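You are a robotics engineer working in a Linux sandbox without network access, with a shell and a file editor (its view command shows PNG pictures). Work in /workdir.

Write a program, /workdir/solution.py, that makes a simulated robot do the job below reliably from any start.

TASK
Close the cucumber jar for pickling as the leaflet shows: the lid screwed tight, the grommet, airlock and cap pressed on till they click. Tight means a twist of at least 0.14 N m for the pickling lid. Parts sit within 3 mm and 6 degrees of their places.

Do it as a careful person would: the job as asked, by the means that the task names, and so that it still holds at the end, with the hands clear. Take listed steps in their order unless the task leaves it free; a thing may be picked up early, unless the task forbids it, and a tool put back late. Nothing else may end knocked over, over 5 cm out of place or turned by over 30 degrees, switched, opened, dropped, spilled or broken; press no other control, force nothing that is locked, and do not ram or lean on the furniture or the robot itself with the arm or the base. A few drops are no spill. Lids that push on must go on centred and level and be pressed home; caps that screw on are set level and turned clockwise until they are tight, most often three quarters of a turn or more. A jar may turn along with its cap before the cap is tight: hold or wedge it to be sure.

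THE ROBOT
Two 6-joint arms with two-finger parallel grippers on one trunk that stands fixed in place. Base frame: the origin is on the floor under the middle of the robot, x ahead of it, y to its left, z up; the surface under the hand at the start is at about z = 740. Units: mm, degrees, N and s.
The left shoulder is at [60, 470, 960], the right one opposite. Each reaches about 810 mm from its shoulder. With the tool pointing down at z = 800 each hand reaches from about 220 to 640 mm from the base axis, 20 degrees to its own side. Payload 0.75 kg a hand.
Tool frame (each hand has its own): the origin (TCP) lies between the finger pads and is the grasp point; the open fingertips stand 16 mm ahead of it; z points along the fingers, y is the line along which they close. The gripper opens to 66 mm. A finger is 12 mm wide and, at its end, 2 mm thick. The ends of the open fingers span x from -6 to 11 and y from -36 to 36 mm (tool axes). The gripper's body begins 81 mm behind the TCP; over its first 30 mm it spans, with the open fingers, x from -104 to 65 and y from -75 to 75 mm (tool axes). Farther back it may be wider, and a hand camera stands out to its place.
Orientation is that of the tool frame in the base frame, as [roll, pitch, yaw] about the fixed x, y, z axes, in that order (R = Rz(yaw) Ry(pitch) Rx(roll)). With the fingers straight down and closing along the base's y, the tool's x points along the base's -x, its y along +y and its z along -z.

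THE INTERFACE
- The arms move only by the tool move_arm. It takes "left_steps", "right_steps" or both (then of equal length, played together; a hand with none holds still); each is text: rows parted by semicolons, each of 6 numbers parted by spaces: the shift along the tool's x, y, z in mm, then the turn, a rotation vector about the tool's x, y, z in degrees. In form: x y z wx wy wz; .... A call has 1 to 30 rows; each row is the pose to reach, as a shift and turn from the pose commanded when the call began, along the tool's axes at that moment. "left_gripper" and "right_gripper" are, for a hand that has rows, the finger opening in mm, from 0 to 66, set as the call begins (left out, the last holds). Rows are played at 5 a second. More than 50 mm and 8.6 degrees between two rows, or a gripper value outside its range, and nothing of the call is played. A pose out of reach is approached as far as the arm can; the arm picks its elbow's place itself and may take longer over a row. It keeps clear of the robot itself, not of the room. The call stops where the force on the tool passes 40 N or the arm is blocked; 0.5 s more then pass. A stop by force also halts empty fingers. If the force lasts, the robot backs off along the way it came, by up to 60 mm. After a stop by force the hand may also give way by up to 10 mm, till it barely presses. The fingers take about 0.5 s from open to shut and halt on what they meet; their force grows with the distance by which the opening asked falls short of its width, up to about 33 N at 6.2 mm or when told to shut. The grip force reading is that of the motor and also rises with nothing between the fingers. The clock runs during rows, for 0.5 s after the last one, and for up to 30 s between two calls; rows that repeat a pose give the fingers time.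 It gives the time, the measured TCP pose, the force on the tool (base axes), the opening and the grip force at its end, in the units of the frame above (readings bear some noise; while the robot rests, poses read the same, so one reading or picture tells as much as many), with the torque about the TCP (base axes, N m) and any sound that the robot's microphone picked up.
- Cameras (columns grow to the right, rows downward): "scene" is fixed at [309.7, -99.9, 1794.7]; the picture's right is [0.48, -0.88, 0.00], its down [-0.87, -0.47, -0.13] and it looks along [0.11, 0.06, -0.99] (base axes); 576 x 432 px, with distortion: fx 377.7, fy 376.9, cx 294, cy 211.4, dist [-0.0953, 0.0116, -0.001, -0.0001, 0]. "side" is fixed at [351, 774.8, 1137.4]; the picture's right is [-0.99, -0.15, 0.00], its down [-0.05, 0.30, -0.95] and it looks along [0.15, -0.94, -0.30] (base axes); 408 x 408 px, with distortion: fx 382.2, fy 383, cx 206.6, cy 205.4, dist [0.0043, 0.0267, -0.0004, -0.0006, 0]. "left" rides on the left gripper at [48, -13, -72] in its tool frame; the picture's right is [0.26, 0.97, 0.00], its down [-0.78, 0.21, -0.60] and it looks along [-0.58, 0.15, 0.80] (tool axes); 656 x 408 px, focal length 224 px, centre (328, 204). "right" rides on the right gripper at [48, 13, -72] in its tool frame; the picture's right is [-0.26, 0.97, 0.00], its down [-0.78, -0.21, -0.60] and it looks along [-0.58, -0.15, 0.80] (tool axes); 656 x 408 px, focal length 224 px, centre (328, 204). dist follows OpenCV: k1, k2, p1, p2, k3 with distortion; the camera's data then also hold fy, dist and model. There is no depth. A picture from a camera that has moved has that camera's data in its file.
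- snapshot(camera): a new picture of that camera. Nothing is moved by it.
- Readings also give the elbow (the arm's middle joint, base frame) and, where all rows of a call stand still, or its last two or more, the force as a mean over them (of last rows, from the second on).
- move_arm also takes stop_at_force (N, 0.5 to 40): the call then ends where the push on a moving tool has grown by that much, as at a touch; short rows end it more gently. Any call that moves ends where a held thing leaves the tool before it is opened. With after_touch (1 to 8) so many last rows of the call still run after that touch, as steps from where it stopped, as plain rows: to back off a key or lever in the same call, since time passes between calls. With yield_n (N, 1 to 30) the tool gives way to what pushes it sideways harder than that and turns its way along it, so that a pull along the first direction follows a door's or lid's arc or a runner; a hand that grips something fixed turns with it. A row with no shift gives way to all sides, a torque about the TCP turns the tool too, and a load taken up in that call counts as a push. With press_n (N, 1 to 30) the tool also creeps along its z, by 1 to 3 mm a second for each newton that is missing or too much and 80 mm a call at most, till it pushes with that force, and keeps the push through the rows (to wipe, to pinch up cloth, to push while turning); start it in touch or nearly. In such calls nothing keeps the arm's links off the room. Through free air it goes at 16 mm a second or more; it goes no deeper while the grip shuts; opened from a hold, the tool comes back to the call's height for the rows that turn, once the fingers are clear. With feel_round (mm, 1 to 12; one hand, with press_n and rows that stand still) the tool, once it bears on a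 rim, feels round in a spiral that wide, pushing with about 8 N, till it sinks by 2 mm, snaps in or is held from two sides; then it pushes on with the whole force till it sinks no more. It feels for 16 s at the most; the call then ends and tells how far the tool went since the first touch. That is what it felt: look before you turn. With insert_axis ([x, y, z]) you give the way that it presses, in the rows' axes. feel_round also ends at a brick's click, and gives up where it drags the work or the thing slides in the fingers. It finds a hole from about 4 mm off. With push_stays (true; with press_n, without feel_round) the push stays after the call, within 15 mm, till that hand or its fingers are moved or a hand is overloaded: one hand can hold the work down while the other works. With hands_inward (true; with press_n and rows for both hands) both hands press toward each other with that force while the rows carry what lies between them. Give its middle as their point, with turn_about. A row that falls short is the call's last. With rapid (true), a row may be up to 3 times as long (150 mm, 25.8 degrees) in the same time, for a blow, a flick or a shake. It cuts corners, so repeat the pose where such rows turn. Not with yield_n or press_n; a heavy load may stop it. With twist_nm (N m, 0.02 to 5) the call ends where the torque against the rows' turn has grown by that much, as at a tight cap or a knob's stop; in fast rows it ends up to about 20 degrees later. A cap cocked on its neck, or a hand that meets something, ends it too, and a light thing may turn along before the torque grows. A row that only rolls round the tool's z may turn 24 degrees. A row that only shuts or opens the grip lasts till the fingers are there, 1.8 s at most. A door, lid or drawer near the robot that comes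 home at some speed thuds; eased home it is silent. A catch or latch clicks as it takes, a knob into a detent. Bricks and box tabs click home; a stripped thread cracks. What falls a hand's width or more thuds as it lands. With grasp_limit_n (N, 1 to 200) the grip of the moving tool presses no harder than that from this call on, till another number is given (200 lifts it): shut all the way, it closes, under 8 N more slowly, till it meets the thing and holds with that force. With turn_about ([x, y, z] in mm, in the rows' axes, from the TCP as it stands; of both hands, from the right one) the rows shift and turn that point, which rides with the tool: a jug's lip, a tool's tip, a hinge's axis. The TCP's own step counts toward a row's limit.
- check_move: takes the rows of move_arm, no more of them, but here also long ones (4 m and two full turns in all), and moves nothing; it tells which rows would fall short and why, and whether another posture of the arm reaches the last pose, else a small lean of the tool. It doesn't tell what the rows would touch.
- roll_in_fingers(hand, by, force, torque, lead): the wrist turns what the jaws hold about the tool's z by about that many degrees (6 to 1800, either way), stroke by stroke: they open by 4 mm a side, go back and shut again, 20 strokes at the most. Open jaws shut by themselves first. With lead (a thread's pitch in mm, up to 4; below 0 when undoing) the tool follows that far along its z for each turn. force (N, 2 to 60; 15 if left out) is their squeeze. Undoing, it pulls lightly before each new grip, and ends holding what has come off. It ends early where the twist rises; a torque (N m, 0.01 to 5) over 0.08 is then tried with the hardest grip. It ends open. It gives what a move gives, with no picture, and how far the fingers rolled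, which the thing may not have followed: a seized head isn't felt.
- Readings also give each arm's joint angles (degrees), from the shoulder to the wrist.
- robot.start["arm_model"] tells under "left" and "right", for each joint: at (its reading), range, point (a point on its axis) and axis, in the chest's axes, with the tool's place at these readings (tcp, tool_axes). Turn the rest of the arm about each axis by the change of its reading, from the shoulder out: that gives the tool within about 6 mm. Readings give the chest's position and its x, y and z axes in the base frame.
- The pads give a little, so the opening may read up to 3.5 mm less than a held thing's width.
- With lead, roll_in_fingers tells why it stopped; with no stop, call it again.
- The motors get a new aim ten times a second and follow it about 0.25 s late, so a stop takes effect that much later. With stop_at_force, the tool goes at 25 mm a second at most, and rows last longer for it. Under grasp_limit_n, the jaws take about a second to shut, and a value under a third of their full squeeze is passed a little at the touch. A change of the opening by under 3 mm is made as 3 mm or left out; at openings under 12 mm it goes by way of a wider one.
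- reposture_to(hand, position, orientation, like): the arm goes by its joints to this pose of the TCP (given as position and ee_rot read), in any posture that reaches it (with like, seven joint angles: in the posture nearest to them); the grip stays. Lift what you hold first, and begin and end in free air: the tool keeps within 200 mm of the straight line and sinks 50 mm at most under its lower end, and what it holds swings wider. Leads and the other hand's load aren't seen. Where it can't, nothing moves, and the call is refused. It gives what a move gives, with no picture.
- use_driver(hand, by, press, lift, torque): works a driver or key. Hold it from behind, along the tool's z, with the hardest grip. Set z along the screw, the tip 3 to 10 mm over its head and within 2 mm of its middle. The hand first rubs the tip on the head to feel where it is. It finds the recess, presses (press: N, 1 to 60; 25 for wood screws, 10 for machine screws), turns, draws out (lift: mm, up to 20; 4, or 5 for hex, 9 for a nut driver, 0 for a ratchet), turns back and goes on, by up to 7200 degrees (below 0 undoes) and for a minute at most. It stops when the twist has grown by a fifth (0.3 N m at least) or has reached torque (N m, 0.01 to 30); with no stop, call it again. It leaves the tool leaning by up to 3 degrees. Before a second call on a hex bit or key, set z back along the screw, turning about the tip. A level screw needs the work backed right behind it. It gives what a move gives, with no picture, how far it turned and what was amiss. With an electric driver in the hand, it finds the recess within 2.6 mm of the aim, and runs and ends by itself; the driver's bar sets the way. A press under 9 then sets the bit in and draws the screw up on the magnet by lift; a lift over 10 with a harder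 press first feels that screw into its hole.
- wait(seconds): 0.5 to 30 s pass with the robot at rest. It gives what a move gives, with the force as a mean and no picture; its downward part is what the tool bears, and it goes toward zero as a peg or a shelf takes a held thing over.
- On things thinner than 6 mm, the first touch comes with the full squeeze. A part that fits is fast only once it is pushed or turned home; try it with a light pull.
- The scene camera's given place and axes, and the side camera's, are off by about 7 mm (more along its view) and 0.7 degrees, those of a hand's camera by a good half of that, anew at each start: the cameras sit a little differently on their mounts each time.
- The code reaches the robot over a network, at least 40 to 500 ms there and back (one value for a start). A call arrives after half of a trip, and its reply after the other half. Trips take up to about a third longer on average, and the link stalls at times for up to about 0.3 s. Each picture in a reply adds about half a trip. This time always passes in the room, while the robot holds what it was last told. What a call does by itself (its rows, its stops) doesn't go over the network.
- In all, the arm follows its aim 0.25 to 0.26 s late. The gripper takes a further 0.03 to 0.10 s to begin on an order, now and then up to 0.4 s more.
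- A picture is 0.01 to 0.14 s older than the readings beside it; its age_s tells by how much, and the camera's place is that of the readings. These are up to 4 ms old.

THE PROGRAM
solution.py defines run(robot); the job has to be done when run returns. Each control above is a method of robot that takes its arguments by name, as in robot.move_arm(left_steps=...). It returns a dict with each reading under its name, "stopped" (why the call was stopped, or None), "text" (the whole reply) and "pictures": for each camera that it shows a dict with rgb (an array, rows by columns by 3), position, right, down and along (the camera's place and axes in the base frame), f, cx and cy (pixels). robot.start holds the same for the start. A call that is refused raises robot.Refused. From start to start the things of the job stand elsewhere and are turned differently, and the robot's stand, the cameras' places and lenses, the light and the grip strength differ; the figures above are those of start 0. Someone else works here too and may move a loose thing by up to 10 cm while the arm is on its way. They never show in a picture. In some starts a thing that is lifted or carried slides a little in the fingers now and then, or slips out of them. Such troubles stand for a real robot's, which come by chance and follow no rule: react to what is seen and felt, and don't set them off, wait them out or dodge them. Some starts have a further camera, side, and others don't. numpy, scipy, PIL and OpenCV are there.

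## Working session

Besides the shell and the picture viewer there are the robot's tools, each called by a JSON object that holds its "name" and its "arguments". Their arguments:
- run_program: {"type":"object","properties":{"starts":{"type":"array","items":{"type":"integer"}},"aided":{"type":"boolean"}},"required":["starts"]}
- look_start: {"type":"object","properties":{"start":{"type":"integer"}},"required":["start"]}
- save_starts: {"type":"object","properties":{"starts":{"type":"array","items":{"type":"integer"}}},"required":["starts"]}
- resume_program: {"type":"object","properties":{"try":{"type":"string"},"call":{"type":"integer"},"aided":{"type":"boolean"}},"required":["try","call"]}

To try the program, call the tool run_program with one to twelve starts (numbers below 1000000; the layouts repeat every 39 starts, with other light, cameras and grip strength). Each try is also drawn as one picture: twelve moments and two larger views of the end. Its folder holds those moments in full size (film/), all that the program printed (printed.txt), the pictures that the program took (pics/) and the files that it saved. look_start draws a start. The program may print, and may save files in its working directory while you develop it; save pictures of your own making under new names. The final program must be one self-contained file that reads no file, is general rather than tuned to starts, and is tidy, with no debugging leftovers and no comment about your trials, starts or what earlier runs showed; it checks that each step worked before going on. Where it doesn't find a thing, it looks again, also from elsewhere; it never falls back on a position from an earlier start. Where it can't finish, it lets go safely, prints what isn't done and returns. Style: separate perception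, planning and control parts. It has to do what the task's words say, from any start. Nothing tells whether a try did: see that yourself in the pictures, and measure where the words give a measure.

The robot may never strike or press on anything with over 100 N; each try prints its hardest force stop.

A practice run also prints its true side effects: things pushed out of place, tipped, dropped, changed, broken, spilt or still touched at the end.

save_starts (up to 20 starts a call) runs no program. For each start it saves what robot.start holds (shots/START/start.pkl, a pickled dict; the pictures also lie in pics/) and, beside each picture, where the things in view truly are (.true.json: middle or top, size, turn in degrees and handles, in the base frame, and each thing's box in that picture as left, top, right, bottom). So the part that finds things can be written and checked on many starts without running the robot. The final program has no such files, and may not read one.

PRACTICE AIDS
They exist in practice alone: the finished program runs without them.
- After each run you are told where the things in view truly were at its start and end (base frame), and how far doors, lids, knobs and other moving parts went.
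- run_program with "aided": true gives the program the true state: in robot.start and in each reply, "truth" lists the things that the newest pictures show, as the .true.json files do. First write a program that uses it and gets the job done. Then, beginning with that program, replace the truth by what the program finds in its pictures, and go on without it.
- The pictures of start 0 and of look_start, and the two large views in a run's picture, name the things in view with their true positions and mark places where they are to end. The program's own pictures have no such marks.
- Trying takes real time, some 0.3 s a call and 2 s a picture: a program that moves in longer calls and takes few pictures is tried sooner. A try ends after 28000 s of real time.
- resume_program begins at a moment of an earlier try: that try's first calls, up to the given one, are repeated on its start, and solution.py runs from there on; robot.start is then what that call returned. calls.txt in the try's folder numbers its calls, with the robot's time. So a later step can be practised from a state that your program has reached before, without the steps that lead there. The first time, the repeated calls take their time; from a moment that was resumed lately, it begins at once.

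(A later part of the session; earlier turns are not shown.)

{"name": "run_program", "arguments": {"starts": [259,236,52,260,261,262,263,264]}}

```text
start 259: the program ran to its end; ended at 981 s after 637 calls; force stops 8, the hardest at 42 N; side effects: none; picture: runs/061_start259/film.png
truly, at the start (base frame, mm): cucumber jar middle [512.0, 60.0, 822.0], turned 7.0 degrees; pickle press middle [383.0, 204.0, 759.0], turned -58.0 degrees; pickling weight middle [384.0, 22.0, 757.0], turned -177.0 degrees; airlock float middle [484.0, -139.0, 761.0], turned -131.0 degrees; pickling lid middle [550.0, 290.0, 758.0], turned -102.0 degrees; grommet middle [541.0, -46.0, 748.0], turned -152.0 degrees; airlock middle [598.0, -336.0, 757.0], turned -75.0 degrees; airlock cap middle [451.0, -312.0, 746.0], turned 32.0 degrees; airlock block middle [550.0, -200.0, 754.0], turned -90.0 degrees
truly, at the end (base frame, mm): cucumber jar middle [514.0, 60.0, 822.0], turned 3.0 degrees; pickle press middle [514.0, 61.0, 881.0], turned -60.0 degrees; pickling weight middle [514.0, 61.0, 883.0], turned -174.0 degrees; airlock float middle [514.0, 57.0, 971.0], turned -27.0 degrees; pickling lid middle [514.0, 60.0, 909.0], turned 148.0 degrees; grommet middle [514.0, 59.0, 928.0], turned -107.0 degrees; airlock middle [514.0, 59.0, 962.0], turned -126.0 degrees; airlock cap middle [514.0, 59.0, 1006.0], turned -88.0 degrees
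press: in place
weight: in place
lid: tight, with a twist of 0.64 N m read at the wrist
lid: in place
grommet: in place
airlock: in place
float: in place
cap: the cap did not click
cap: the cap did not click
cap: the cap did not click
cap: the cap did not click
cap: the cap did not click
cap: the cap did not click
cap: the cap did not click
cap: the cap did not click
Stopped: the cap is not in place after 8 attempts. Not done: cap.

start 236: the program ran to its end; ended at 713 s after 447 calls; force stops 0; side effects: none; picture: runs/061_start236/film.png
truly, at the start (base frame, mm): cucumber jar middle [510.0, -70.0, 822.0], turned 93.0 degrees; pickle press middle [268.0, -89.0, 759.0], turned 20.0 degrees; pickling weight middle [370.0, 138.0, 757.0], turned 16.0 degrees; airlock float middle [490.0, -235.0, 761.0], turned -56.0 degrees; pickling lid middle [493.0, 73.0, 758.0], turned -170.0 degrees; grommet middle [583.0, -159.0, 748.0], turned -101.0 degrees; airlock middle [408.0, -94.0, 757.0], turned 4.0 degrees; airlock cap middle [570.0, -348.0, 746.0], turned -119.0 degrees; airlock block middle [450.0, -350.0, 754.0], turned -90.0 degrees
truly, at the end (base frame, mm): cucumber jar middle [510.0, -68.0, 822.0], turned 86.0 degrees; pickle press middle [511.0, -67.0, 881.0], turned -4.0 degrees; pickling weight middle [512.0, -67.0, 883.0], turned -13.0 degrees; airlock float middle [508.0, -69.0, 971.0], turned 39.0 degrees; pickling lid middle [510.0, -68.0, 909.0], turned 93.0 degrees; grommet middle [510.0, -68.0, 928.0], turned -87.0 degrees; airlock middle [510.0, -68.0, 962.0], turned -85.0 degrees; airlock cap middle [510.0, -68.0, 1007.0], turned -55.0 degrees; pinwheel middle [300.0, 706.0, 755.0], turned 11.0 degrees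; pinwheel middle [380.0, 706.0, 755.0], turned -100.0 degrees; airlock block middle [450.0, -350.0, 754.0], turned -90.0 degrees; pinwheel middle [460.0, 706.0, 755.0], turned 8.0 degrees; baking sheet middle [380.0, 745.0, 744.0], turned -90.0 degrees; pinwheel middle [300.0, 784.0, 755.0], turned -45.0 degrees; pinwheel middle [380.0, 784.0, 755.0], turned 94.0 degrees
press: in place
weight: in place
lid: the lid is not where it was
lid: tight, with a twist of 0.66 N m read at the wrist
lid: in place
grommet: the grommet is not between the fingers
grommet: in place
airlock: the arm did not get there: stopped in row 4 (left hand): the held thing left the tool; the commanded pose is now the measured one
airlock: in place
float: the arm did not get there: stopped in row 5 (right hand): the held thing left the tool; the commanded pose is now the measured one
float: in place
cap: in place

start 52: the program ran to its end; ended at 525 s after 330 calls; force stops 0; side effects: none; picture: runs/061_start52/film.png
truly, at the start (base frame, mm): cucumber jar middle [534.0, -187.0, 822.0], turned 128.0 degrees; pickle press middle [324.0, 0.0, 759.0], turned 10.0 degrees; pickling weight middle [399.0, 137.0, 757.0], turned 155.0 degrees; airlock float middle [297.0, -234.0, 761.0], turned -123.0 degrees; pickling lid middle [493.0, -18.0, 758.0], turned -85.0 degrees; grommet middle [306.0, -357.0, 748.0], turned -144.0 degrees; airlock middle [384.0, -106.0, 757.0], turned 101.0 degrees; airlock cap middle [467.0, -392.0, 746.0], turned -134.0 degrees; airlock block middle [450.0, -300.0, 754.0], turned -90.0 degrees
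truly, at the end (base frame, mm): cucumber jar middle [534.0, -187.0, 823.0], turned 124.0 degrees; pickle press middle [535.0, -187.0, 881.0], turned -23.0 degrees; pickling weight middle [535.0, -187.0, 883.0], turned 106.0 degrees; airlock float middle [534.0, -188.0, 971.0], turned 161.0 degrees; pickling lid middle [534.0, -187.0, 909.0], turned 165.0 degrees; grommet middle [534.0, -187.0, 928.0], turned -27.0 degrees; airlock middle [534.0, -187.0, 962.0], turned -72.0 degrees; airlock cap middle [534.0, -187.0, 1007.0], turned -119.0 degrees
press: in place
weight: in place
lid: tight, with a twist of 0.66 N m read at the wrist
lid: in place
grommet: in place
airlock: in place
float: in place
cap: in place

start 260: the program ran to its end; ended at 606 s after 355 calls; force stops 0; side effects: none; picture: runs/061_start260/film.png
truly, at the start (base frame, mm): cucumber jar middle [338.0, 306.0, 822.0], turned -80.0 degrees; pickle press middle [373.0, 134.0, 759.0], turned -51.0 degrees; pickling weight middle [497.0, 345.0, 757.0], turned 53.0 degrees; airlock float middle [562.0, -247.0, 761.0], turned -145.0 degrees; pickling lid middle [518.0, 134.0, 758.0], turned -80.0 degrees; grommet middle [526.0, -103.0, 748.0], turned 114.0 degrees; airlock middle [471.0, -35.0, 757.0], turned 111.0 degrees; airlock cap middle [356.0, -91.0, 746.0], turned 2.0 degrees; airlock block middle [500.0, -200.0, 754.0], turned -90.0 degrees; pickling leaflet middle [738.0, -135.0, 873.0], turned -90.0 degrees
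truly, at the end (base frame, mm): cucumber jar middle [337.0, 307.0, 823.0], turned -86.0 degrees; pickle press middle [335.0, 305.0, 881.0], turned -43.0 degrees; pickling weight middle [335.0, 306.0, 883.0], turned 33.0 degrees; airlock float middle [336.0, 307.0, 971.0], turned -67.0 degrees; pickling lid middle [337.0, 307.0, 909.0], turned -169.0 degrees; grommet middle [337.0, 307.0, 928.0], turned -161.0 degrees; airlock middle [337.0, 307.0, 962.0], turned 31.0 degrees; airlock cap middle [337.0, 307.0, 1007.0], turned 42.0 degrees
press: in place
weight: in place
lid: tight, with a twist of 0.66 N m read at the wrist
lid: in place
grommet: in place
airlock: in place
float: in place
cap: in place

start 261: the program ran to its end; ended at 459 s after 325 calls; force stops 0; side effects: none; picture: runs/061_start261/film.png
truly, at the start (base frame, mm): cucumber jar middle [356.0, -168.0, 822.0], turned 152.0 degrees; pickle press middle [351.0, -30.0, 759.0], turned 81.0 degrees; pickling weight middle [406.0, 198.0, 757.0], turned -92.0 degrees; airlock float middle [462.0, -73.0, 761.0], turned -33.0 degrees; pickling lid middle [557.0, 70.0, 758.0], turned 98.0 degrees; grommet middle [516.0, -49.0, 748.0], turned -177.0 degrees; airlock middle [527.0, -319.0, 757.0], turned -10.0 degrees; airlock cap middle [397.0, -400.0, 746.0], turned 50.0 degrees; airlock block middle [560.0, -195.0, 754.0], turned -99.0 degrees
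truly, at the end (base frame, mm): cucumber jar middle [357.0, -169.0, 822.0], turned 151.0 degrees; pickle press middle [357.0, -169.0, 881.0], turned 71.0 degrees; pickling weight middle [356.0, -169.0, 883.0], turned -128.0 degrees; airlock float middle [356.0, -169.0, 971.0], turned 27.0 degrees; pickling lid middle [357.0, -169.0, 909.0], turned -48.0 degrees; grommet middle [357.0, -169.0, 928.0], turned -172.0 degrees; airlock middle [357.0, -169.0, 962.0], turned 171.0 degrees; airlock cap middle [357.0, -169.0, 1007.0], turned 86.0 degrees; pinwheel middle [350.0, 806.0, 755.0], turned 11.0 degrees
press: in place
weight: in place
lid: tight, with a twist of 0.47 N m read at the wrist
lid: in place
grommet: in place
airlock: in place
float: in place
cap: in place

start 262: the program ran to its end; ended at 490 s after 342 calls; force stops 0; side effects: none; picture: runs/061_start262/film.png
truly, at the start (base frame, mm): cucumber jar middle [319.0, 117.0, 822.0], turned -150.0 degrees; pickle press middle [523.0, 238.0, 759.0], turned -89.0 degrees; pickling weight middle [226.0, -82.0, 757.0], turned 151.0 degrees; airlock float middle [462.0, -257.0, 761.0], turned 9.0 degrees; pickling lid middle [360.0, 358.0, 758.0], turned -154.0 degrees; grommet middle [317.0, -206.0, 748.0], turned 33.0 degrees; airlock middle [455.0, 89.0, 757.0], turned -178.0 degrees; airlock cap middle [330.0, -90.0, 746.0], turned -21.0 degrees; airlock block middle [400.0, -200.0, 754.0], turned -90.0 degrees; pickling leaflet middle [652.0, -46.0, 873.0], turned -107.0 degrees
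truly, at the end (base frame, mm): cucumber jar middle [319.0, 117.0, 822.0], turned -155.0 degrees; pickle press middle [320.0, 118.0, 881.0], turned -118.0 degrees; pickling weight middle [319.0, 117.0, 883.0], turned -114.0 degrees; airlock float middle [320.0, 117.0, 971.0], turned 133.0 degrees; pickling lid middle [319.0, 117.0, 909.0], turned 81.0 degrees; grommet middle [319.0, 117.0, 928.0], turned -53.0 degrees; airlock middle [319.0, 117.0, 962.0], turned -109.0 degrees; airlock cap middle [319.0, 117.0, 1007.0], turned -12.0 degrees
press: in place
weight: in place
lid: tight, with a twist of 0.74 N m read at the wrist
lid: in place
grommet: in place
airlock: in place
float: in place
cap: in place

start 263: the program ran to its end; ended at 679 s after 439 calls; force stops 0; side effects: none; picture: runs/061_start263/film.png
truly, at the start (base frame, mm): cucumber jar middle [459.0, -72.0, 822.0], turned -9.0 degrees; pickle press middle [481.0, 51.0, 759.0], turned -52.0 degrees; pickling weight middle [585.0, -101.0, 757.0], turned -8.0 degrees; airlock float middle [437.0, -171.0, 761.0], turned -31.0 degrees; pickling lid middle [574.0, 270.0, 758.0], turned 168.0 degrees; grommet middle [579.0, -326.0, 748.0], turned -168.0 degrees; airlock middle [567.0, -185.0, 757.0], turned -105.0 degrees; airlock cap middle [416.0, -251.0, 746.0], turned -142.0 degrees; airlock block middle [550.0, -250.0, 754.0], turned -90.0 degrees
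truly, at the end (base frame, mm): cucumber jar middle [458.0, -72.0, 822.0], turned -8.0 degrees; pickle press middle [459.0, -72.0, 881.0], turned -79.0 degrees; pickling weight middle [459.0, -71.0, 883.0], turned -68.0 degrees; airlock float middle [459.0, -73.0, 971.0], turned -14.0 degrees; pickling lid middle [458.0, -72.0, 909.0], turned 77.0 degrees; grommet middle [458.0, -72.0, 928.0], turned -160.0 degrees; airlock middle [458.0, -72.0, 962.0], turned -75.0 degrees; airlock cap middle [458.0, -72.0, 1007.0], turned -160.0 degrees
press: in place
weight: the weight is not between the fingers
weight: in place
lid: tight, with a twist of 0.49 N m read at the wrist
lid: in place
grommet: in place
airlock: the arm did not get there: stopped in row 4 (right hand): the held thing left the tool; the commanded pose is now the measured one
airlock: in place
float: in place
cap: in place

start 264: the program ran to its end; ended at 636 s after 369 calls; force stops 0; side effects: none; picture: runs/061_start264/film.png
truly, at the start (base frame, mm): cucumber jar middle [277.0, -153.0, 822.0], turned -62.0 degrees; pickle press middle [487.0, -29.0, 759.0], turned 26.0 degrees; pickling weight middle [338.0, 162.0, 757.0], turned -1.0 degrees; airlock float middle [398.0, -376.0, 761.0], turned 151.0 degrees; pickling lid middle [465.0, 95.0, 758.0], turned -96.0 degrees; grommet middle [531.0, -302.0, 748.0], turned 128.0 degrees; airlock middle [225.0, -351.0, 757.0], turned 43.0 degrees; airlock cap middle [455.0, -458.0, 746.0], turned 50.0 degrees; airlock block middle [400.0, -250.0, 754.0], turned -90.0 degrees; pickling leaflet middle [684.0, 43.0, 873.0], turned -80.0 degrees
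truly, at the end (base frame, mm): cucumber jar middle [277.0, -152.0, 822.0], turned -63.0 degrees; pickle press middle [277.0, -152.0, 881.0], turned 35.0 degrees; pickling weight middle [277.0, -152.0, 883.0], turned 49.0 degrees; airlock float middle [278.0, -152.0, 971.0], turned -166.0 degrees; pickling lid middle [277.0, -152.0, 909.0], turned -175.0 degrees; grommet middle [277.0, -152.0, 928.0], turned 171.0 degrees; airlock middle [277.0, -152.0, 962.0], turned 117.0 degrees; airlock cap middle [277.0, -152.0, 1007.0], turned 105.0 degrees; pinwheel middle [330.0, 806.0, 755.0], turned -100.0 degrees; pinwheel middle [250.0, 806.0, 755.0], turned 11.0 degrees
press: in place
weight: in place
lid: tight, with a twist of 0.37 N m read at the wrist
lid: in place
grommet: in place
airlock: no grasp brings the airlock to the jar
airlock: in place
float: in place
cap: in place
```

```bash
cd /workdir && cp solution.py dev/solution_c7f3c4d0.py; grep -n "Fit(" dev/mock.py; head -3 runs/061_start259/calls.txt | cut -c1-200; grep -n -i "snap\|pop\|click\|thud" runs/061_start259/calls.txt | cut -c1-200 | head -20; ls runs/061_start259
```

```text
89:    return Fit(t,.9*(np.linalg.norm(t.middle-guess.middle)<15),.9,100,.9,0.,np.eye(3))
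1 1.7 s move_arm
2 2.2 s snapshot
3 2.9 s snapshot
2:2 2.2 s snapshot
3:3 2.9 s snapshot
5:5 5.8 s snapshot
6:6 6.4 s snapshot
8:8 9.0 s snapshot
9:9 9.7 s snapshot
11:11 13.4 s snapshot
12:12 14.1 s snapshot
14:14 17.1 s snapshot
15:15 17.7 s snapshot
17:17 20.7 s snapshot
19:19 44.0 s snapshot
21:21 47.8 s snapshot
23:23 50.2 s snapshot
31:31 60.2 s snapshot
33:33 63.3 s snapshot
36:36 67.2 s snapshot
48:48 81.5 s snapshot
52:52 86.8 s snapshot
65:65 103.9 s snapshot
calls.txt
film
film.png
pics
printed.txt
solution.py
```

View /workdir/runs/061_start259/film.png

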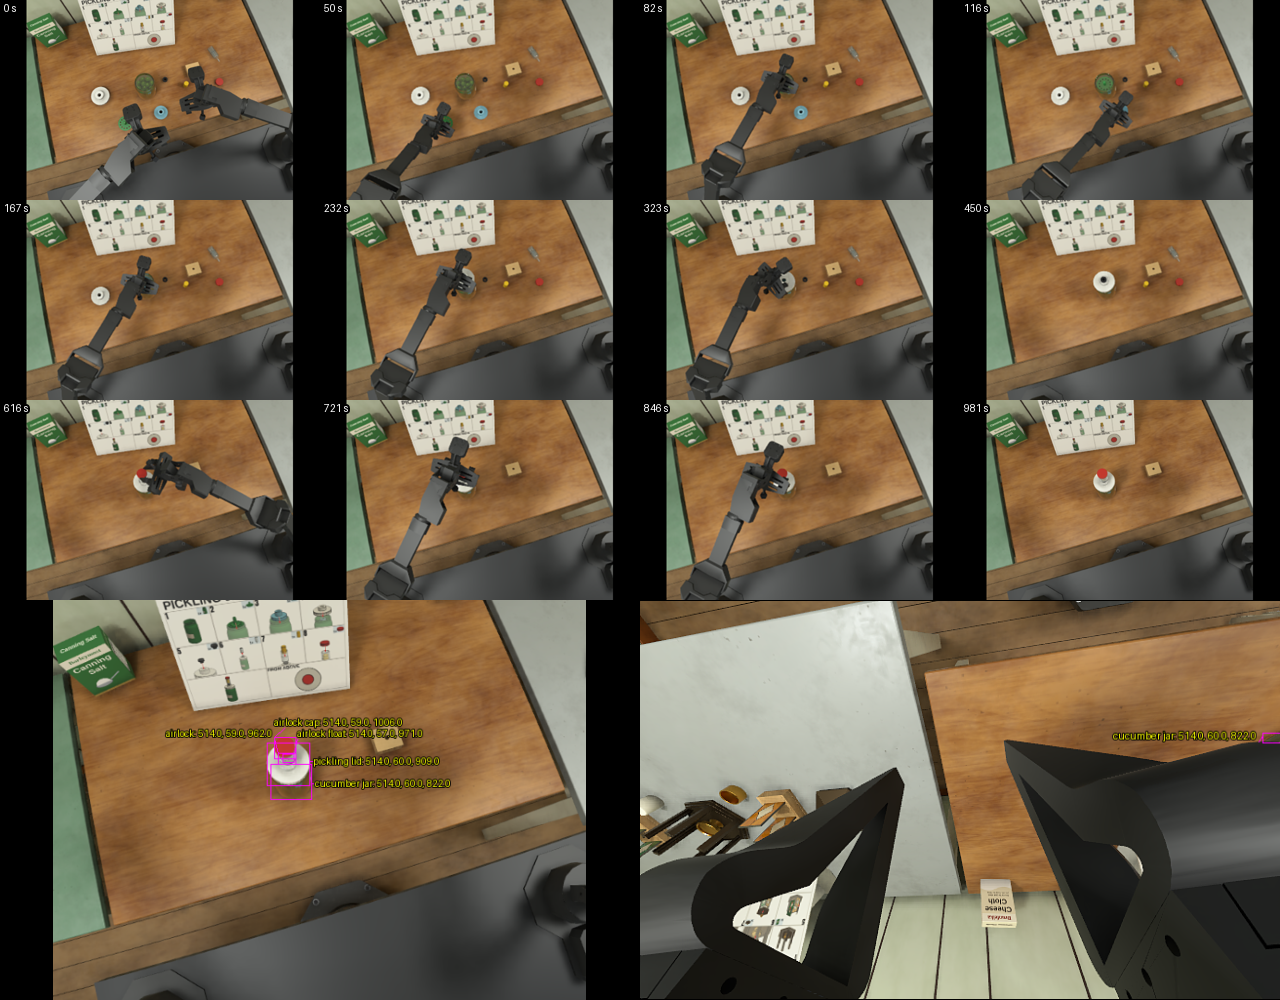

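```bash
cd /workdir && md5sum solution.py && ls && ls dev && ls runs 2>/dev/null | tail -12; ls -d */
```

```text
c7f3c4d07accc81780a47079ede4497f  solution.py
dev
fits
pics
runs
shots
solution.py
start0
v
act.py
ba.py
base0.py
build.py
ck.py
col.py
col2.py
dbg.py
drop.py
ed.py
exp.py
exp_servo.py
exp_survey.py
fing.py
kin.py
kin2.py
load.py
meas.py
mock.py
mont.py
pics.py
pm.py
pnp.py
rec.py
replay.py
rig0.pkl
sol.py
sol_020.py
sol_021.py
sol_026.py
sol_028.py
sol_029.py
sol_030.py
sol_031.py
solution_67eeb152.py
solution_c7f3c4d0.py
solution_d0b04350.py
solution_e405e712.py
src
src_ctx10
src_ctx11
src_ctx13
src_ctx14
src_ctx5
src_ctx9
src_final1
src_run020
src_run021
stiff.py
summ.py
t_bias.py
t_colour.py
t_drag.py
t_drift.py
t_end.py
t_ends.py
t_ends2.py
t_ends3.py
t_entry.py
t_expo.py
t_fall.py
t_false.py
t_fing.py
t_fits.py
t_float.py
t_float2.py
t_grom.py
t_hold.py
t_ident.py
t_jar.py
t_joint.py
t_k.py
t_mem.py
t_plan.py
t_prof.py
t_prof2.py
t_rings.py
t_rings2.py
t_rings3.py
t_slide.py
t_snd.py
t_stand.py
t_stat.py
t_stem.py
t_survey.py
t_tr.py
t_twist.py
t_veil.py
t_world.py
tr.py
vis0.py
x211.py
x260.py
x261.py
x45.py
x74.py
x89.py
060_start25
060_start44
060_start52
060_start7
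061_start236
061_start259
061_start260
061_start261
061_start262
061_start263
061_start264
061_start52
dev/
fits/
pics/
runs/
shots/
start0/
v/
```

```bash
cd /workdir && cat dev/src/50_job*
```

```text
# =============================================================================================
# The job
# =============================================================================================

@dataclass(frozen=True)
class Seat:
    """Heights of a part's underside over the table: as it enters, lies loose and is fastened."""
    entry: float
    rest: float
    home: float
    clicks: int = 0            # how many fits have snapped in once this part is in place
    cocked: float = 5.0        # the greatest lean at which it can still be fastened
    drop: float = 0.0          # how far it falls after it is let go

    @property
    def gate(self):
        return self.entry - self.rest - self.drop

    @property
    def rise(self):
        return self.gate + 22

    def holds(self, thing, fastened):
        """Whether a part's height and lean are right, before or after it is fastened."""
        lean = angle_between(thing.axis, UP)
        highest = self.home + 5 if fastened else self.rest + 4 + lean / 10
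        return (self.home - 4 < thing.foot[2] - TABLE_Z < highest
                and lean < (5 if fastened else self.cocked))


SEATS = {PRESS: Seat(165, 122, 122), WEIGHT: Seat(165, 125.5, 125.5), LID: Seat(165, 159, 151.5),
         GROMMET: Seat(186.5, 180.5, 179, 1, 38), AIRLOCK: Seat(196, 177, 176, 2),
         FLOAT: Seat(268, 210, 210, 2, 10, 38), CAP: Seat(268, 261, 260, 3)}
# Shifts of the aim for each try at an opening that a part has missed.
AIMS = np.array([[0, 0, 0], [0, 0, 0], [1.5, 0, 0], [-1.5, 0, 0], [0, 1.5, 0], [0, -1.5, 0]])
PUSHES = (9, 12, 15, 18, 21, 24, 27, 30, 33, 36, 40)
THREAD_PITCH = 6.0
TIGHT = 0.14
SNUG = 0.16                    # a twist as read, beyond what a lid that runs free shows
TWIST_MARGINS = (1, 0.3), (2, 0.15), (3, 0.1)      # readings in a row, and their least excess
ATTEMPTS = 8


def tight(twists):
    """Whether the last twists read leave TIGHT or more when the joints' friction is taken off."""
    return any(min(twists[-count:]) > TIGHT + spare for count, spare in TWIST_MARGINS)


class Job(Skills):
    """The leaflet's steps, each one checked and, if need be, done again."""

    def goal(self, shape):
        """The pose in which a part is to be let go."""
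        things = self.world.things
        centre = things[LID if LID in self.world.stack else JAR].foot
        if shape is WEIGHT:
            stray = (things[PRESS].foot - centre) * LEVEL
            centre = centre + unit(stray) * max(level_length(stray) - 1, 0)
        return Thing(shape, centre * LEVEL + (TABLE_Z + SEATS[shape].rest + SEATS[shape].drop) * UP)

    def on_table(self, shape):
        return shape in self.world.things and self.world.things[shape].foot[2] < TABLE_Z + 100

    def fetch(self, shape):
        """Gets a part into a hand that can put it in its place, by way of the table if need be."""
        rise = SEATS[shape].rise
        if self.hold and self.planner.headed(self.hold, self.goal(shape), rise).cost > 30:
            self.put_aside()
        for _ in range(5):
            if self.hold:
                return
            if shape not in self.world.things:
                self.find(shape)
            goal = self.goal(shape)
            stance, rest = self.planner.first_leg(self.world.things[shape], goal, rise)
            self.pick(stance)
            if rest is not goal:
                self.set_down(rest)
        raise Trouble(f"the {shape.name} does not get to the jar")

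    def aimed(self, shape):
        """The stance for the part in hand at its goal."""
        stance = self.planner.headed(self.hold, self.goal(shape), SEATS[shape].rise)
        if not np.isfinite(stance.cost):
            raise Trouble(f"the {shape.name} is held in a way that does not reach the jar")
        return stance

    def approach(self, shape):
        """Carries the part in hand to a little over its opening, looking at the jar on the way."""
        rise, stance = SEATS[shape].rise, self.aimed(shape)
        over = self.planner.joints(stance, self.goal(shape), rise)
        view = self.look(self.world.things[self.world.anchor], stance.side, over)
        self.watch_load(view)
        if not self.track(view):
            self.find_jar()
        stance = self.aimed(shape)
        self.go(stance.side, self.planner.joints(stance, self.goal(shape), rise))
        return stance

    def lower(self, stance, goal):
        """Lowers the part in hand toward its goal; tells whether it got there."""
        shape, foot = goal.shape, stance.held.foot
        lowest = {GROMMET: 2.0, FLOAT: 1.5}.get(shape, -5.0)
        bears = self.feel_down(stance, goal, foot, lowest, SEATS[shape].gate)
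        if bears or shape is GROMMET:
            self.body.relax(stance.side)
        if shape is GROMMET:
            return True        # once it is let go, it finds the hole by itself
        self.watch_load(self.view(stance.side))
        height = self.offset(replace(stance, held=self.load), goal, self.load.foot)[2]
        if shape is FLOAT:
            return height < SEATS[shape].gate - 7
        if height < -3.5 and not bears:
            raise Trouble(f"nothing bears the {shape.name} where the jar was")
        return height < 3.5

    def insert(self, shape):
        """Puts the part in hand in its place and lets it go."""
        seat, stance = SEATS[shape], self.approach(shape)
        for aim in AIMS:
            self.slide(stance, self.goal(shape), seat.gate + 6)
            view = self.view(stance.side)
            self.watch_load(view, closely=shape in (GROMMET, AIRLOCK, FLOAT))
            seen = [self.track(view, 1.5, each) for each in (AIRLOCK, LID)
                    if each in self.world.stack]
            if False in seen and not any(seen):
                raise Trouble(f"the jar does not show under the {shape.name}")
            stance, goal = replace(stance, held=self.load), self.goal(shape).moved(aim)
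            if self.lower(stance, goal):
                break
        else:
            raise Trouble(f"the {shape.name} does not go in")
        if shape is AIRLOCK:
            self.shove(shape, stance.held.foot, [push for push in PUSHES if push <= 30])
        self.leave(stance, goal)

    def leave(self, stance, goal):
        """Lets go of a part at its goal; one that has play there is centred first."""
        seat, foot = SEATS[goal.shape], stance.held.foot
        if goal.shape in (PRESS, WEIGHT, FLOAT):
            self.centre(stance, goal, foot, self.offset(stance, goal, foot)[2] + 1)
        thing = goal.moved(self.offset(stance, goal, foot) * LEVEL)
        self.world.stack.append(goal.shape)
        self.let_go(stance, thing, seat.rise + 10)
        self.world.put(thing.moved(-seat.drop * UP))

    def stray(self, shape):
        """Looks at a part in the jar from above; tells how far it is off the jar's middle."""
        world = self.world
        view = self.look(world.things[JAR], opening=WIDE_OPEN, slants=STEEP)
        for each in (shape, JAR):
            fit = world.fit(view, world.things[each], spread_of(2, 0.7))
            if fit and fit.good:
                world.put(fit.thing)
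            elif each is shape:
                raise Trouble(f"the {shape.name} does not show in the jar")
        return level_length(world.things[shape].foot - world.things[JAR].foot)

    def reach_for(self, shape):
        """Brings the open fingers to a part that is in its place; gives their stance."""
        thing, rise = self.world.things[shape], SEATS[shape].rise
        stances = [stance.charged(3 * (stance.side != self.working))
                   for stance in self.planner.stances(thing, rise)]
        stance = stances[np.argmin(costs_of(stances))]
        if not np.isfinite(stance.cost):
            raise Trouble(f"neither hand gets to the {shape.name}")
        over = self.planner.joints(stance, thing, rise)
        if stance.side != self.working:
            self.track(self.look(self.world.things[self.world.anchor], stance.side, over))
        thing = self.world.things[shape]
        self.go(stance.side, self.planner.joints(stance, thing, rise), stance.grip.opening)
        self.slide(stance, thing, 7)
        return stance

    def centre_in_jar(self, shape):
        """Takes the press or the weight again and shifts it until it is in the jar's middle."""
        for allowed in (1.1, 1.5, 2.0):
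            if self.stray(shape) < allowed:
                return
            stance, thing = self.reach_for(shape), self.world.things[shape]
            self.grasp(stance, thing)
            self.world.stack.remove(shape)
            goal = Thing(shape, self.world.things[JAR].foot * LEVEL + thing.foot[2] * UP)
            self.leave(self.hold, goal)
        if self.stray(shape) > 3:
            raise Trouble(f"the {shape.name} stays off the jar's middle")

    def swing(self, stance, lid, creep, angles, push, **options):
        """Turns the lid clockwise through these angles while pushing on it.

        The hand creeps by so much for each degree. Tells the angle reached and if it stopped.
        """
        tcp, axes = replace(stance, heading=stance.heading - angles).tool(lid)
        path = self.rig.joints(stance.side, tcp + np.outer(angles, creep), axes)
        stopped = self.body.bear(stance.side, path, push, stance.pinch, **options)
        return rotvec_of(stance.tool(lid)[1] @ self.tool()[1].T)[2], stopped

    def stroke(self, stance, span, creep, twists):
        """Grips the lid and turns it: briskly while it runs free, then in short, firm steps.

        Tells the angle, and adds the twist after each of these steps to twists.
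        """
        lid, angle, snug = self.world.things[LID], 0.0, twists[-1] > SNUG
        self.slide(stance, lid, 5)
        self.close_on(stance, lid)
        if not snug:
            arc = max(span - 12, 25)
            angles = np.linspace(0, arc, int(arc / 7.5) + 2)[1:]
            angle, stopped = self.swing(stance, lid, creep, angles, 6, twist_nm=TIGHT)
            snug = stopped or self.arm.torque[2] > SNUG
        for _ in range(4):
            if snug and angle < span - 6 and not tight(twists):
                angle, _ = self.swing(stance, lid, creep, angle + np.linspace(3, 11, 4), 14)
                twists.append(self.arm.torque[2])
                snug = twists[-1] > SNUG
        self.body.relax(stance.side)
        self.body.grip(stance.side, stance.grip.opening)
        return angle

    def screw(self):
        """Screws the lid tight, stroke by stroke; the push on it keeps the jar from turning.

        Where the strokes drag the jar along, the next ones lean the other way.
        """
        world, twists, origin = self.world, [0.0], None
        stance, span = self.planner.stroke(world.things[LID], self.working)
        side, descent = stance.side, -THREAD_PITCH / 360 * UP
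        self.go(side, self.planner.joints(stance, world.things[LID], 22), stance.grip.opening)
        for _ in range(int(900 / span) + 3):
            if not any(self.track(self.view(side)) for _ in range(2)):
                raise Trouble("the lid is not where it was")
            origin = origin or world.things[LID]
            drift = (world.things[LID].foot - origin.foot) * LEVEL
            creep = descent - unit(drift) * np.clip(level_length(drift) - 1, 0, 4) / span
            angle = self.stroke(stance, span, creep, twists)
            lid = world.things[LID].moved(angle * descent)
            world.put(lid)
            turned = replace(stance, heading=stance.heading - angle)
            if tight(twists):
                self.slide(turned, lid, 25)
                if lid.foot[2] > TABLE_Z + SEATS[LID].home + 3.5:
                    raise Trouble("the lid jams before it is down")
                print(f"lid: tight, with a twist of {twists[-1]:.2f} N m read at the wrist")
                return
            headings = np.linspace(turned.heading, stance.heading, int(span / 10) + 1)
            back = self.planner.joints(replace(stance, heading=headings), lid, 20)
            self.body.travel({side: [self.planner.joints(turned, lid, 8), *back]})
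        raise Trouble("the lid does not get tight")

    def clicked(self, shape):
        """Whether all fits up to this part were heard to snap in, and none to pop out since."""
        return self.body.clicks >= SEATS[shape].clicks

    def shove(self, shape, point, pushes):
        """Pushes straight down, harder each time, until the part is heard to snap in."""
        q = self.arm.q
        for push in pushes:
            if self.clicked(shape) or self.body.bear(self.working, [q] * 3, push, point):
                break
        self.body.relax(self.working)

    def press_home(self, shape):
        """Presses on a part with the fingertips until it clicks."""
        stance = self.planner.pressing(self.world.things[shape], self.working)
        over = self.planner.joints(stance, self.world.things[shape], 25)
        if stance.side != self.working:
            self.track(self.look(self.world.things[LID], stance.side, over))
        thing = self.world.things[shape]
        self.go(stance.side, self.planner.joints(stance, thing, 25), stance.grip.opening)
        self.slide(stance, thing, 11)
        if not self.feel_down(stance, thing, stance.pinch, -7.0, 1.0):
            raise Trouble(f"the fingertips do not meet the {shape.name}")
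        self.shove(shape, stance.pinch, PUSHES)
        self.slide(stance, thing, 35)
        if not self.clicked(shape):
            raise Trouble(f"the {shape.name} did not click")

    def inspect(self, shape, fastened):
        """Looks whether a part sits on the jar's axis, at about its height and upright enough."""
        world, seat = self.world, SEATS[shape]
        view = self.look(world.things[shape], opening=50, slants=STEEP if shape is FLOAT else HIGH)
        if shape is not LID:
            self.track(view, 2)
        guess = Thing(shape, world.things[LID].foot * LEVEL + world.things[shape].foot[2] * UP)
        play = {LID: 3.0, FLOAT: 2.0}.get(shape, 0.7)
        fit = world.fit(view, guess, spread_of(play, 2, 0 if shape is FLOAT else 2))
        if shape is GROMMET and not (fastened or fit and fit.support > 0.8):
            fit = world.fit(view, guess.moved(2 * UP), spread_of(2, 2, 14))
        if shape is FLOAT and not (fit and fit.good):
            fit = world.fit(view.through_mouth(world.things[AIRLOCK]), guess, spread_of(play, 2))
        if not (fit and fit.good):
            raise Trouble(f"the {shape.name} does not show in its place")
        if not seat.holds(fit.thing, fastened):
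            raise Trouble(f"the {shape.name} sits askew")
        if shape is LID:
            world.move_stack(Thing(LID, fit.thing.foot))
        else:
            world.put(guess)

    def fasten(self, shape):
        """Does what the leaflet asks once a part is in its place, and checks the outcome."""
        if shape in (PRESS, WEIGHT):
            self.centre_in_jar(shape)
            return
        self.inspect(shape, fastened=False)
        if shape is LID:
            self.screw()
        elif not self.clicked(shape):
            self.press_home(AIRLOCK if shape is FLOAT else shape)
        else:
            return
        self.inspect(shape, fastened=True)

    def find_on_jar(self, shape):
        """Looks for a part in and on the jar, from above and aslant; tells whether it is there."""
        world, seat = self.world, SEATS[shape]
        guesses = [Thing(shape, self.goal(shape).foot * LEVEL + (TABLE_Z + height) * UP)
                   for height in sorted({seat.home, seat.rest, seat.entry})]
        world.put(guesses[-1])
        views = [self.look_down(guesses[0]), self.look(guesses[0], slants=ASLANT)]
        world.remove(shape)
        self.track(views[0])
        spreads = [spread_of(1.5, 2, 1.5), spread_of(6, 2, 7), spread_of(2, 2, seat.cocked / 2.5)]
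        thing = agreed_pose(views, product(guesses, spreads))
        if thing:
            world.put(thing)
            if seat.holds(thing, fastened=False):
                world.stack.append(shape)
        return bool(thing)

    def recover(self, shape):
        """Backs off after trouble and finds out where the jar and the part are now.

        A part in hand is set down to be taken anew, unless a moved jar accounts for the trouble.
        """
        self.back_off()
        with suppress(Trouble):
            self.feel()
        stood = self.world.things[JAR].foot
        if not self.on_table(shape):
            self.find_jar()
        if self.hold and level_length(self.world.things[JAR].foot - stood) < 5:
            with suppress(Trouble):
                self.put_aside()
        if self.hold:
            return
        if shape in self.world.stack:
            self.world.stack.remove(shape)
        if self.on_table(shape) or not self.find_on_jar(shape):
            self.find(shape)

    def place(self, shape):
        """One step of the leaflet, taken up again from how things are after any trouble."""
        self.planner.shunned = []
        for attempt in range(ATTEMPTS):
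            try:
                if attempt:
                    self.recover(shape)
                if shape not in self.world.stack:
                    self.fetch(shape)
                    self.insert(shape)
                self.fasten(shape)
                return
            except Trouble as trouble:
                print(f"{shape.name}: {trouble}")
                if self.working:
                    self.planner.shunned.append((self.working, self.arm.q))
        raise Trouble(f"the {shape.name} is not in place after {ATTEMPTS} attempts")

    def take_stock(self):
        """Finds the jar and the parts, looking again for any that the first look has missed."""
        self.survey()
        with suppress(Trouble):
            self.find_jar()
        if JAR not in self.world.things:
            raise Trouble("there is no jar in sight")
        for shape in PARTS:
            with suppress(Trouble):
                if shape not in self.world.things:
                    self.find(shape)

    def withdraw(self):
        """Sets down whatever is held and takes the hands clear."""
        mishaps = Trouble, self.body.robot.Refused
        with suppress(*mishaps):
            self.back_off()
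        with suppress(*mishaps):
            if self.hold:
                self.put_aside()
        with suppress(*mishaps):
            self.park()
        if self.hold:
            print(f"The {self.hold.held.shape.name} is still held: it could not be set down.")


def run(robot):
    job, undone = Job(robot), list(PARTS)
    try:
        job.take_stock()
        while undone:
            job.place(undone[0])
            print(f"{undone.pop(0).name}: in place")
    except (Trouble, robot.Refused) as trouble:
        print(f"Stopped: {trouble}. Not done: {', '.join(shape.name for shape in undone)}.")
    finally:
        job.withdraw()
```

```bash
cd /workdir && cat dev/src/40_control*
```

```text
# =============================================================================================
# Control: moving the soft arms
# =============================================================================================

JOINT_STIFFNESS = np.array([1.4, 4.4, 4.1, 1.5, 2.0, 1.0])         # N m per degree
JOINT_FRICTION = np.array([0.22, 0.68, 0.38, 0.06, 0.06, 0.22])    # in degrees of command
ROW_SHIFT, ROW_TURN, MOST_ROWS = 45.0, 8.0, 30
SETTLING_TIME = 0.3            # pictures lag, and an arm still sways when its move ends


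def gravity_lead(q):
    """How far the command has to lead the joints to bear the arm's weight."""
    upper, fore = np.sin(np.radians([q[1] + 11.0, q[1] + q[2]]))
    return np.array([0.0, -1.15 * upper - 0.45 * fore, -0.35 * fore, 0.0, -0.25, 0.0])


def push_lead(side, q, push, point):
    """How far the command has to lead for a point of the tool to push straight down."""
    return -push * np.degrees(arm_jacobian(side, q, point)[2]) / 1000 / JOINT_STIFFNESS


def row_lengths(side, path):
    """How many rows of the greatest length it takes from each point of a joint path to the next."""
    _, _, tcp, axes = arm_chain(side, path)
    shift = np.linalg.norm(np.diff(tcp, axis=0), axis=1)
    swing = np.linalg.norm(rotvec_of(axes[1:] @ np.swapaxes(axes[:-1], 1, 2)), axis=1)
    return np.maximum(shift / ROW_SHIFT, swing / ROW_TURN) + 1e-9


def interpolated(path, marks, at):
    """The joint angles at some marks, of a path whose points have the given marks."""
    return np.column_stack([np.interp(at, marks, joint) for joint in np.transpose(path)])


def in_reach(path):
    if not np.isfinite(path).all():
        raise Trouble("a pose is out of reach")


class Arm:
    """One arm's readings, and the joint angles that it is thought to be commanded to."""

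    def __init__(self, side, reply):
        self.side = side
        self.read(reply)
        self.mounts = []           # where each picture put the camera in the tool frame
        self.bias = np.zeros(6)    # the lead that is needed beyond gravity_lead
        self.restart()

    def restart(self):
        """At the start and after a stop, the arm is commanded to stay where it is."""
        self.command = self.holding(self.q)
        self.drag = np.zeros(6)    # how far each joint's friction is taken up, from -1 to 1

    def read(self, reply):
        axes = Rotation.from_euler("xyz", reply[self.side + "_ee_rot"], degrees=True).as_matrix()
        self.q = arm_joints(self.side, np.array(reply[self.side + "_position"], float), axes)
        self.opening = reply[self.side + "_grip_width"]
        self.squeeze = reply[self.side + "_grip_force"]
        self.force = np.array(reply.get(self.side + "_mean force", reply[self.side + "_ft_force"]))
        self.torque = np.array(reply[self.side + "_torque"], float)

    def read_view(self, view):
        """A picture brings no readings, but its camera's given pose tells the joint angles."""
        axes = view.given_axes @ hand_camera(self.side)[1].T
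        self.mounts.append((view.given_place - arm_chain(self.side, self.q)[2]) @ axes)
        tcp = view.given_place - axes @ np.median(self.mounts, axis=0)
        self.q = arm_joints(self.side, tcp, axes)
        view.q, view.opening = self.q, self.opening

    def holding(self, q):
        """The command under which the joints rest at q without any strain."""
        return q + gravity_lead(q) + self.bias

    def learn_bias(self):
        self.bias += 0.5 * (self.command - JOINT_FRICTION * self.drag - self.holding(self.q))

    def steps(self, commands):
        """The rows that take the command through these joint angles; they then count as sent."""
        _, _, tcp, axes = arm_chain(self.side, np.vstack([self.command, commands]))
        rows = np.hstack([(tcp[1:] - tcp[0]) @ axes[0], rotvec_of(axes[0].T @ axes[1:])])
        for change in np.diff(np.vstack([self.command, commands]), axis=0):
            self.drag = np.clip(self.drag + change / JOINT_FRICTION, -1, 1)
        self.command = np.array(commands[-1])
        return "; ".join(" ".join(f"{value:.3f}" for value in row) for row in rows)

    def commands_along(self, path, push=0.0, point=(0.0, 0.0, 0.0)):
        """Commands for a joint path, led by what weight, friction and a push will hold back."""
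        commands = []
        for before, q in zip([self.q, *path], path):
            lead = push_lead(self.side, q, push, point)
            way = np.tanh((q - before + np.clip(lead, -0.3, 0.3)) / 0.2)
            commands.append(self.holding(q) + lead + JOINT_FRICTION * way)
        return commands


class Body:
    """The robot's two arms, its cameras and its microphone."""

    def __init__(self, robot):
        self.robot = robot
        self.arms = {side: Arm(side, robot.start) for side in SIDES}
        self.clicks = 0            # how many fits were heard to snap in and not to pop out again
        self.leaning = False       # whether an arm leant on something during the last move
        self.slipping = False      # whether that move ended as a held thing left its place

    def listen(self, reply):
        heard = str(reply.get("heard"))
        self.clicks += heard.count("snap") + heard.count("click") - heard.count("pop")
        return reply

    def send(self, commands, opening=None, **options):
        """Plays joint commands, given for each arm that moves; tells why they stopped, if so."""
        paths = {side: in_reach([self.arms[side].command, *commands[side]]) for side in commands}
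        lengths = np.max([row_lengths(side, path) for side, path in paths.items()], axis=0)
        marks = np.concatenate([row + np.linspace(0, 1, int(length / 1.04) + 2)[1:]
                                for row, length in enumerate(lengths)])
        self.leaning = False
        for batch in np.array_split(marks, (len(marks) - 1) // MOST_ROWS + 1):
            for side, path in paths.items():
                rows = interpolated(path, np.arange(len(path)), batch)
                options[side + "_steps"] = self.arms[side].steps(rows)
                if opening is not None:
                    options[side + "_gripper"] = float(opening)
            reply = self.listen(self.robot.move_arm(**options))
            self.leaning |= "leant on" in reply["text"]
            self.slipping = "left the tool" in str(reply["stopped"])
            for arm in self.arms.values():
                arm.read(reply)
            if reply["stopped"]:
                for side in paths:
                    self.arms[side].restart()
                return reply["stopped"]
        return None

    def travel(self, paths, opening=None):
        """Moves one arm or both through free air along joint paths, easing into the end."""
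        fine, marks = {}, {}
        for side, path in paths.items():
            corners = [self.arms[side].command, *self.arms[side].commands_along(in_reach(path))]
            fine[side] = np.vstack([np.linspace(a, b, 40) for a, b in zip(corners, corners[1:])])
            marks[side] = np.r_[0.0, np.cumsum(row_lengths(side, fine[side]))]
        length = max(0.3, *(each[-1] for each in marks.values()))
        rows = int(np.ceil(length + 0.6))
        shares = np.r_[np.linspace(0, 1 - min(0.25 / length, 0.4), rows + 1)[1:], 1.0]
        stopped = self.send({side: interpolated(fine[side], marks[side], shares * marks[side][-1])
                             for side in paths}, opening)
        if stopped:
            raise Trouble(f"the arm did not get there: {stopped}")
        for side in paths:
            self.arms[side].learn_bias()

    def bear(self, side, path, push, point, **options):
        """Follows a fine joint path while a point of the tool pushes straight down."""
        arm = self.arms[side]
        commands = arm.commands_along(in_reach(path), push, point)
        return self.send({side: [(arm.command + commands[0]) / 2, *commands]}, **options)

    def relax(self, side):
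        """Takes all strain off the joints where they stand."""
        arm = self.arms[side]
        self.send({side: np.linspace(arm.command, arm.holding(arm.q), 4)[1:]})

    def grip(self, side, opening, rows=2, **options):
        self.send({side: [self.arms[side].command] * rows}, opening, **options)

    def miss(self, side, goal, point):
        """How far a point of the tool is from where it would be at the goal's joint angles."""
        _, _, tcp, axes = arm_chain(side, in_reach([goal, self.arms[side].q]))
        return np.subtract(*(tcp + axes @ point))

    def nudge(self, side, goal, point, height_weight=0.7):
        """Moves a point of the tool a short way to its goal, sparing joints that would reverse."""
        arm = self.arms[side]
        slope = arm_jacobian(side, arm.q, point)
        weights = np.array([2.0, 2.0, height_weight, 1.2, 1.2, 0.3])
        wanted = np.r_[self.miss(side, goal, point), slope[3:] @ (goal - arm.q)] * weights
        slope = slope * weights[:, None]
        options = []
        for used in product((0, 1), repeat=3):
            part = slope * np.r_[used, 1, 1, 1]
            change = np.linalg.solve(part.T @ part + 0.3 * np.eye(6), part.T @ wanted)
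            slack = np.tanh(np.abs(change) / 0.03) * JOINT_FRICTION * (np.sign(change) - arm.drag)
            doubt = part * (0.25 * np.abs(slack) + 0.06)
            options.append((np.sum((wanted - part @ change)**2) + np.sum(doubt**2), change + slack))
        change = min(options, key=lambda option: option[0])[1]
        rows = int(np.linalg.norm(wanted[:3] / weights[:3]) / 8) + 1
        shares = np.r_[1:rows + 1, rows] / rows
        stopped = self.send({side: arm.command + np.outer(shares, change)})
        if stopped and not self.slipping:
            raise Trouble(f"the hand has met something: {stopped}")

    def picture(self, camera):
        time.sleep(SETTLING_TIME)
        view = View(camera, self.listen(self.robot.snapshot(camera=camera))["pictures"][camera])
        if camera in SIDES:
            self.arms[camera].read_view(view)
        return view
```

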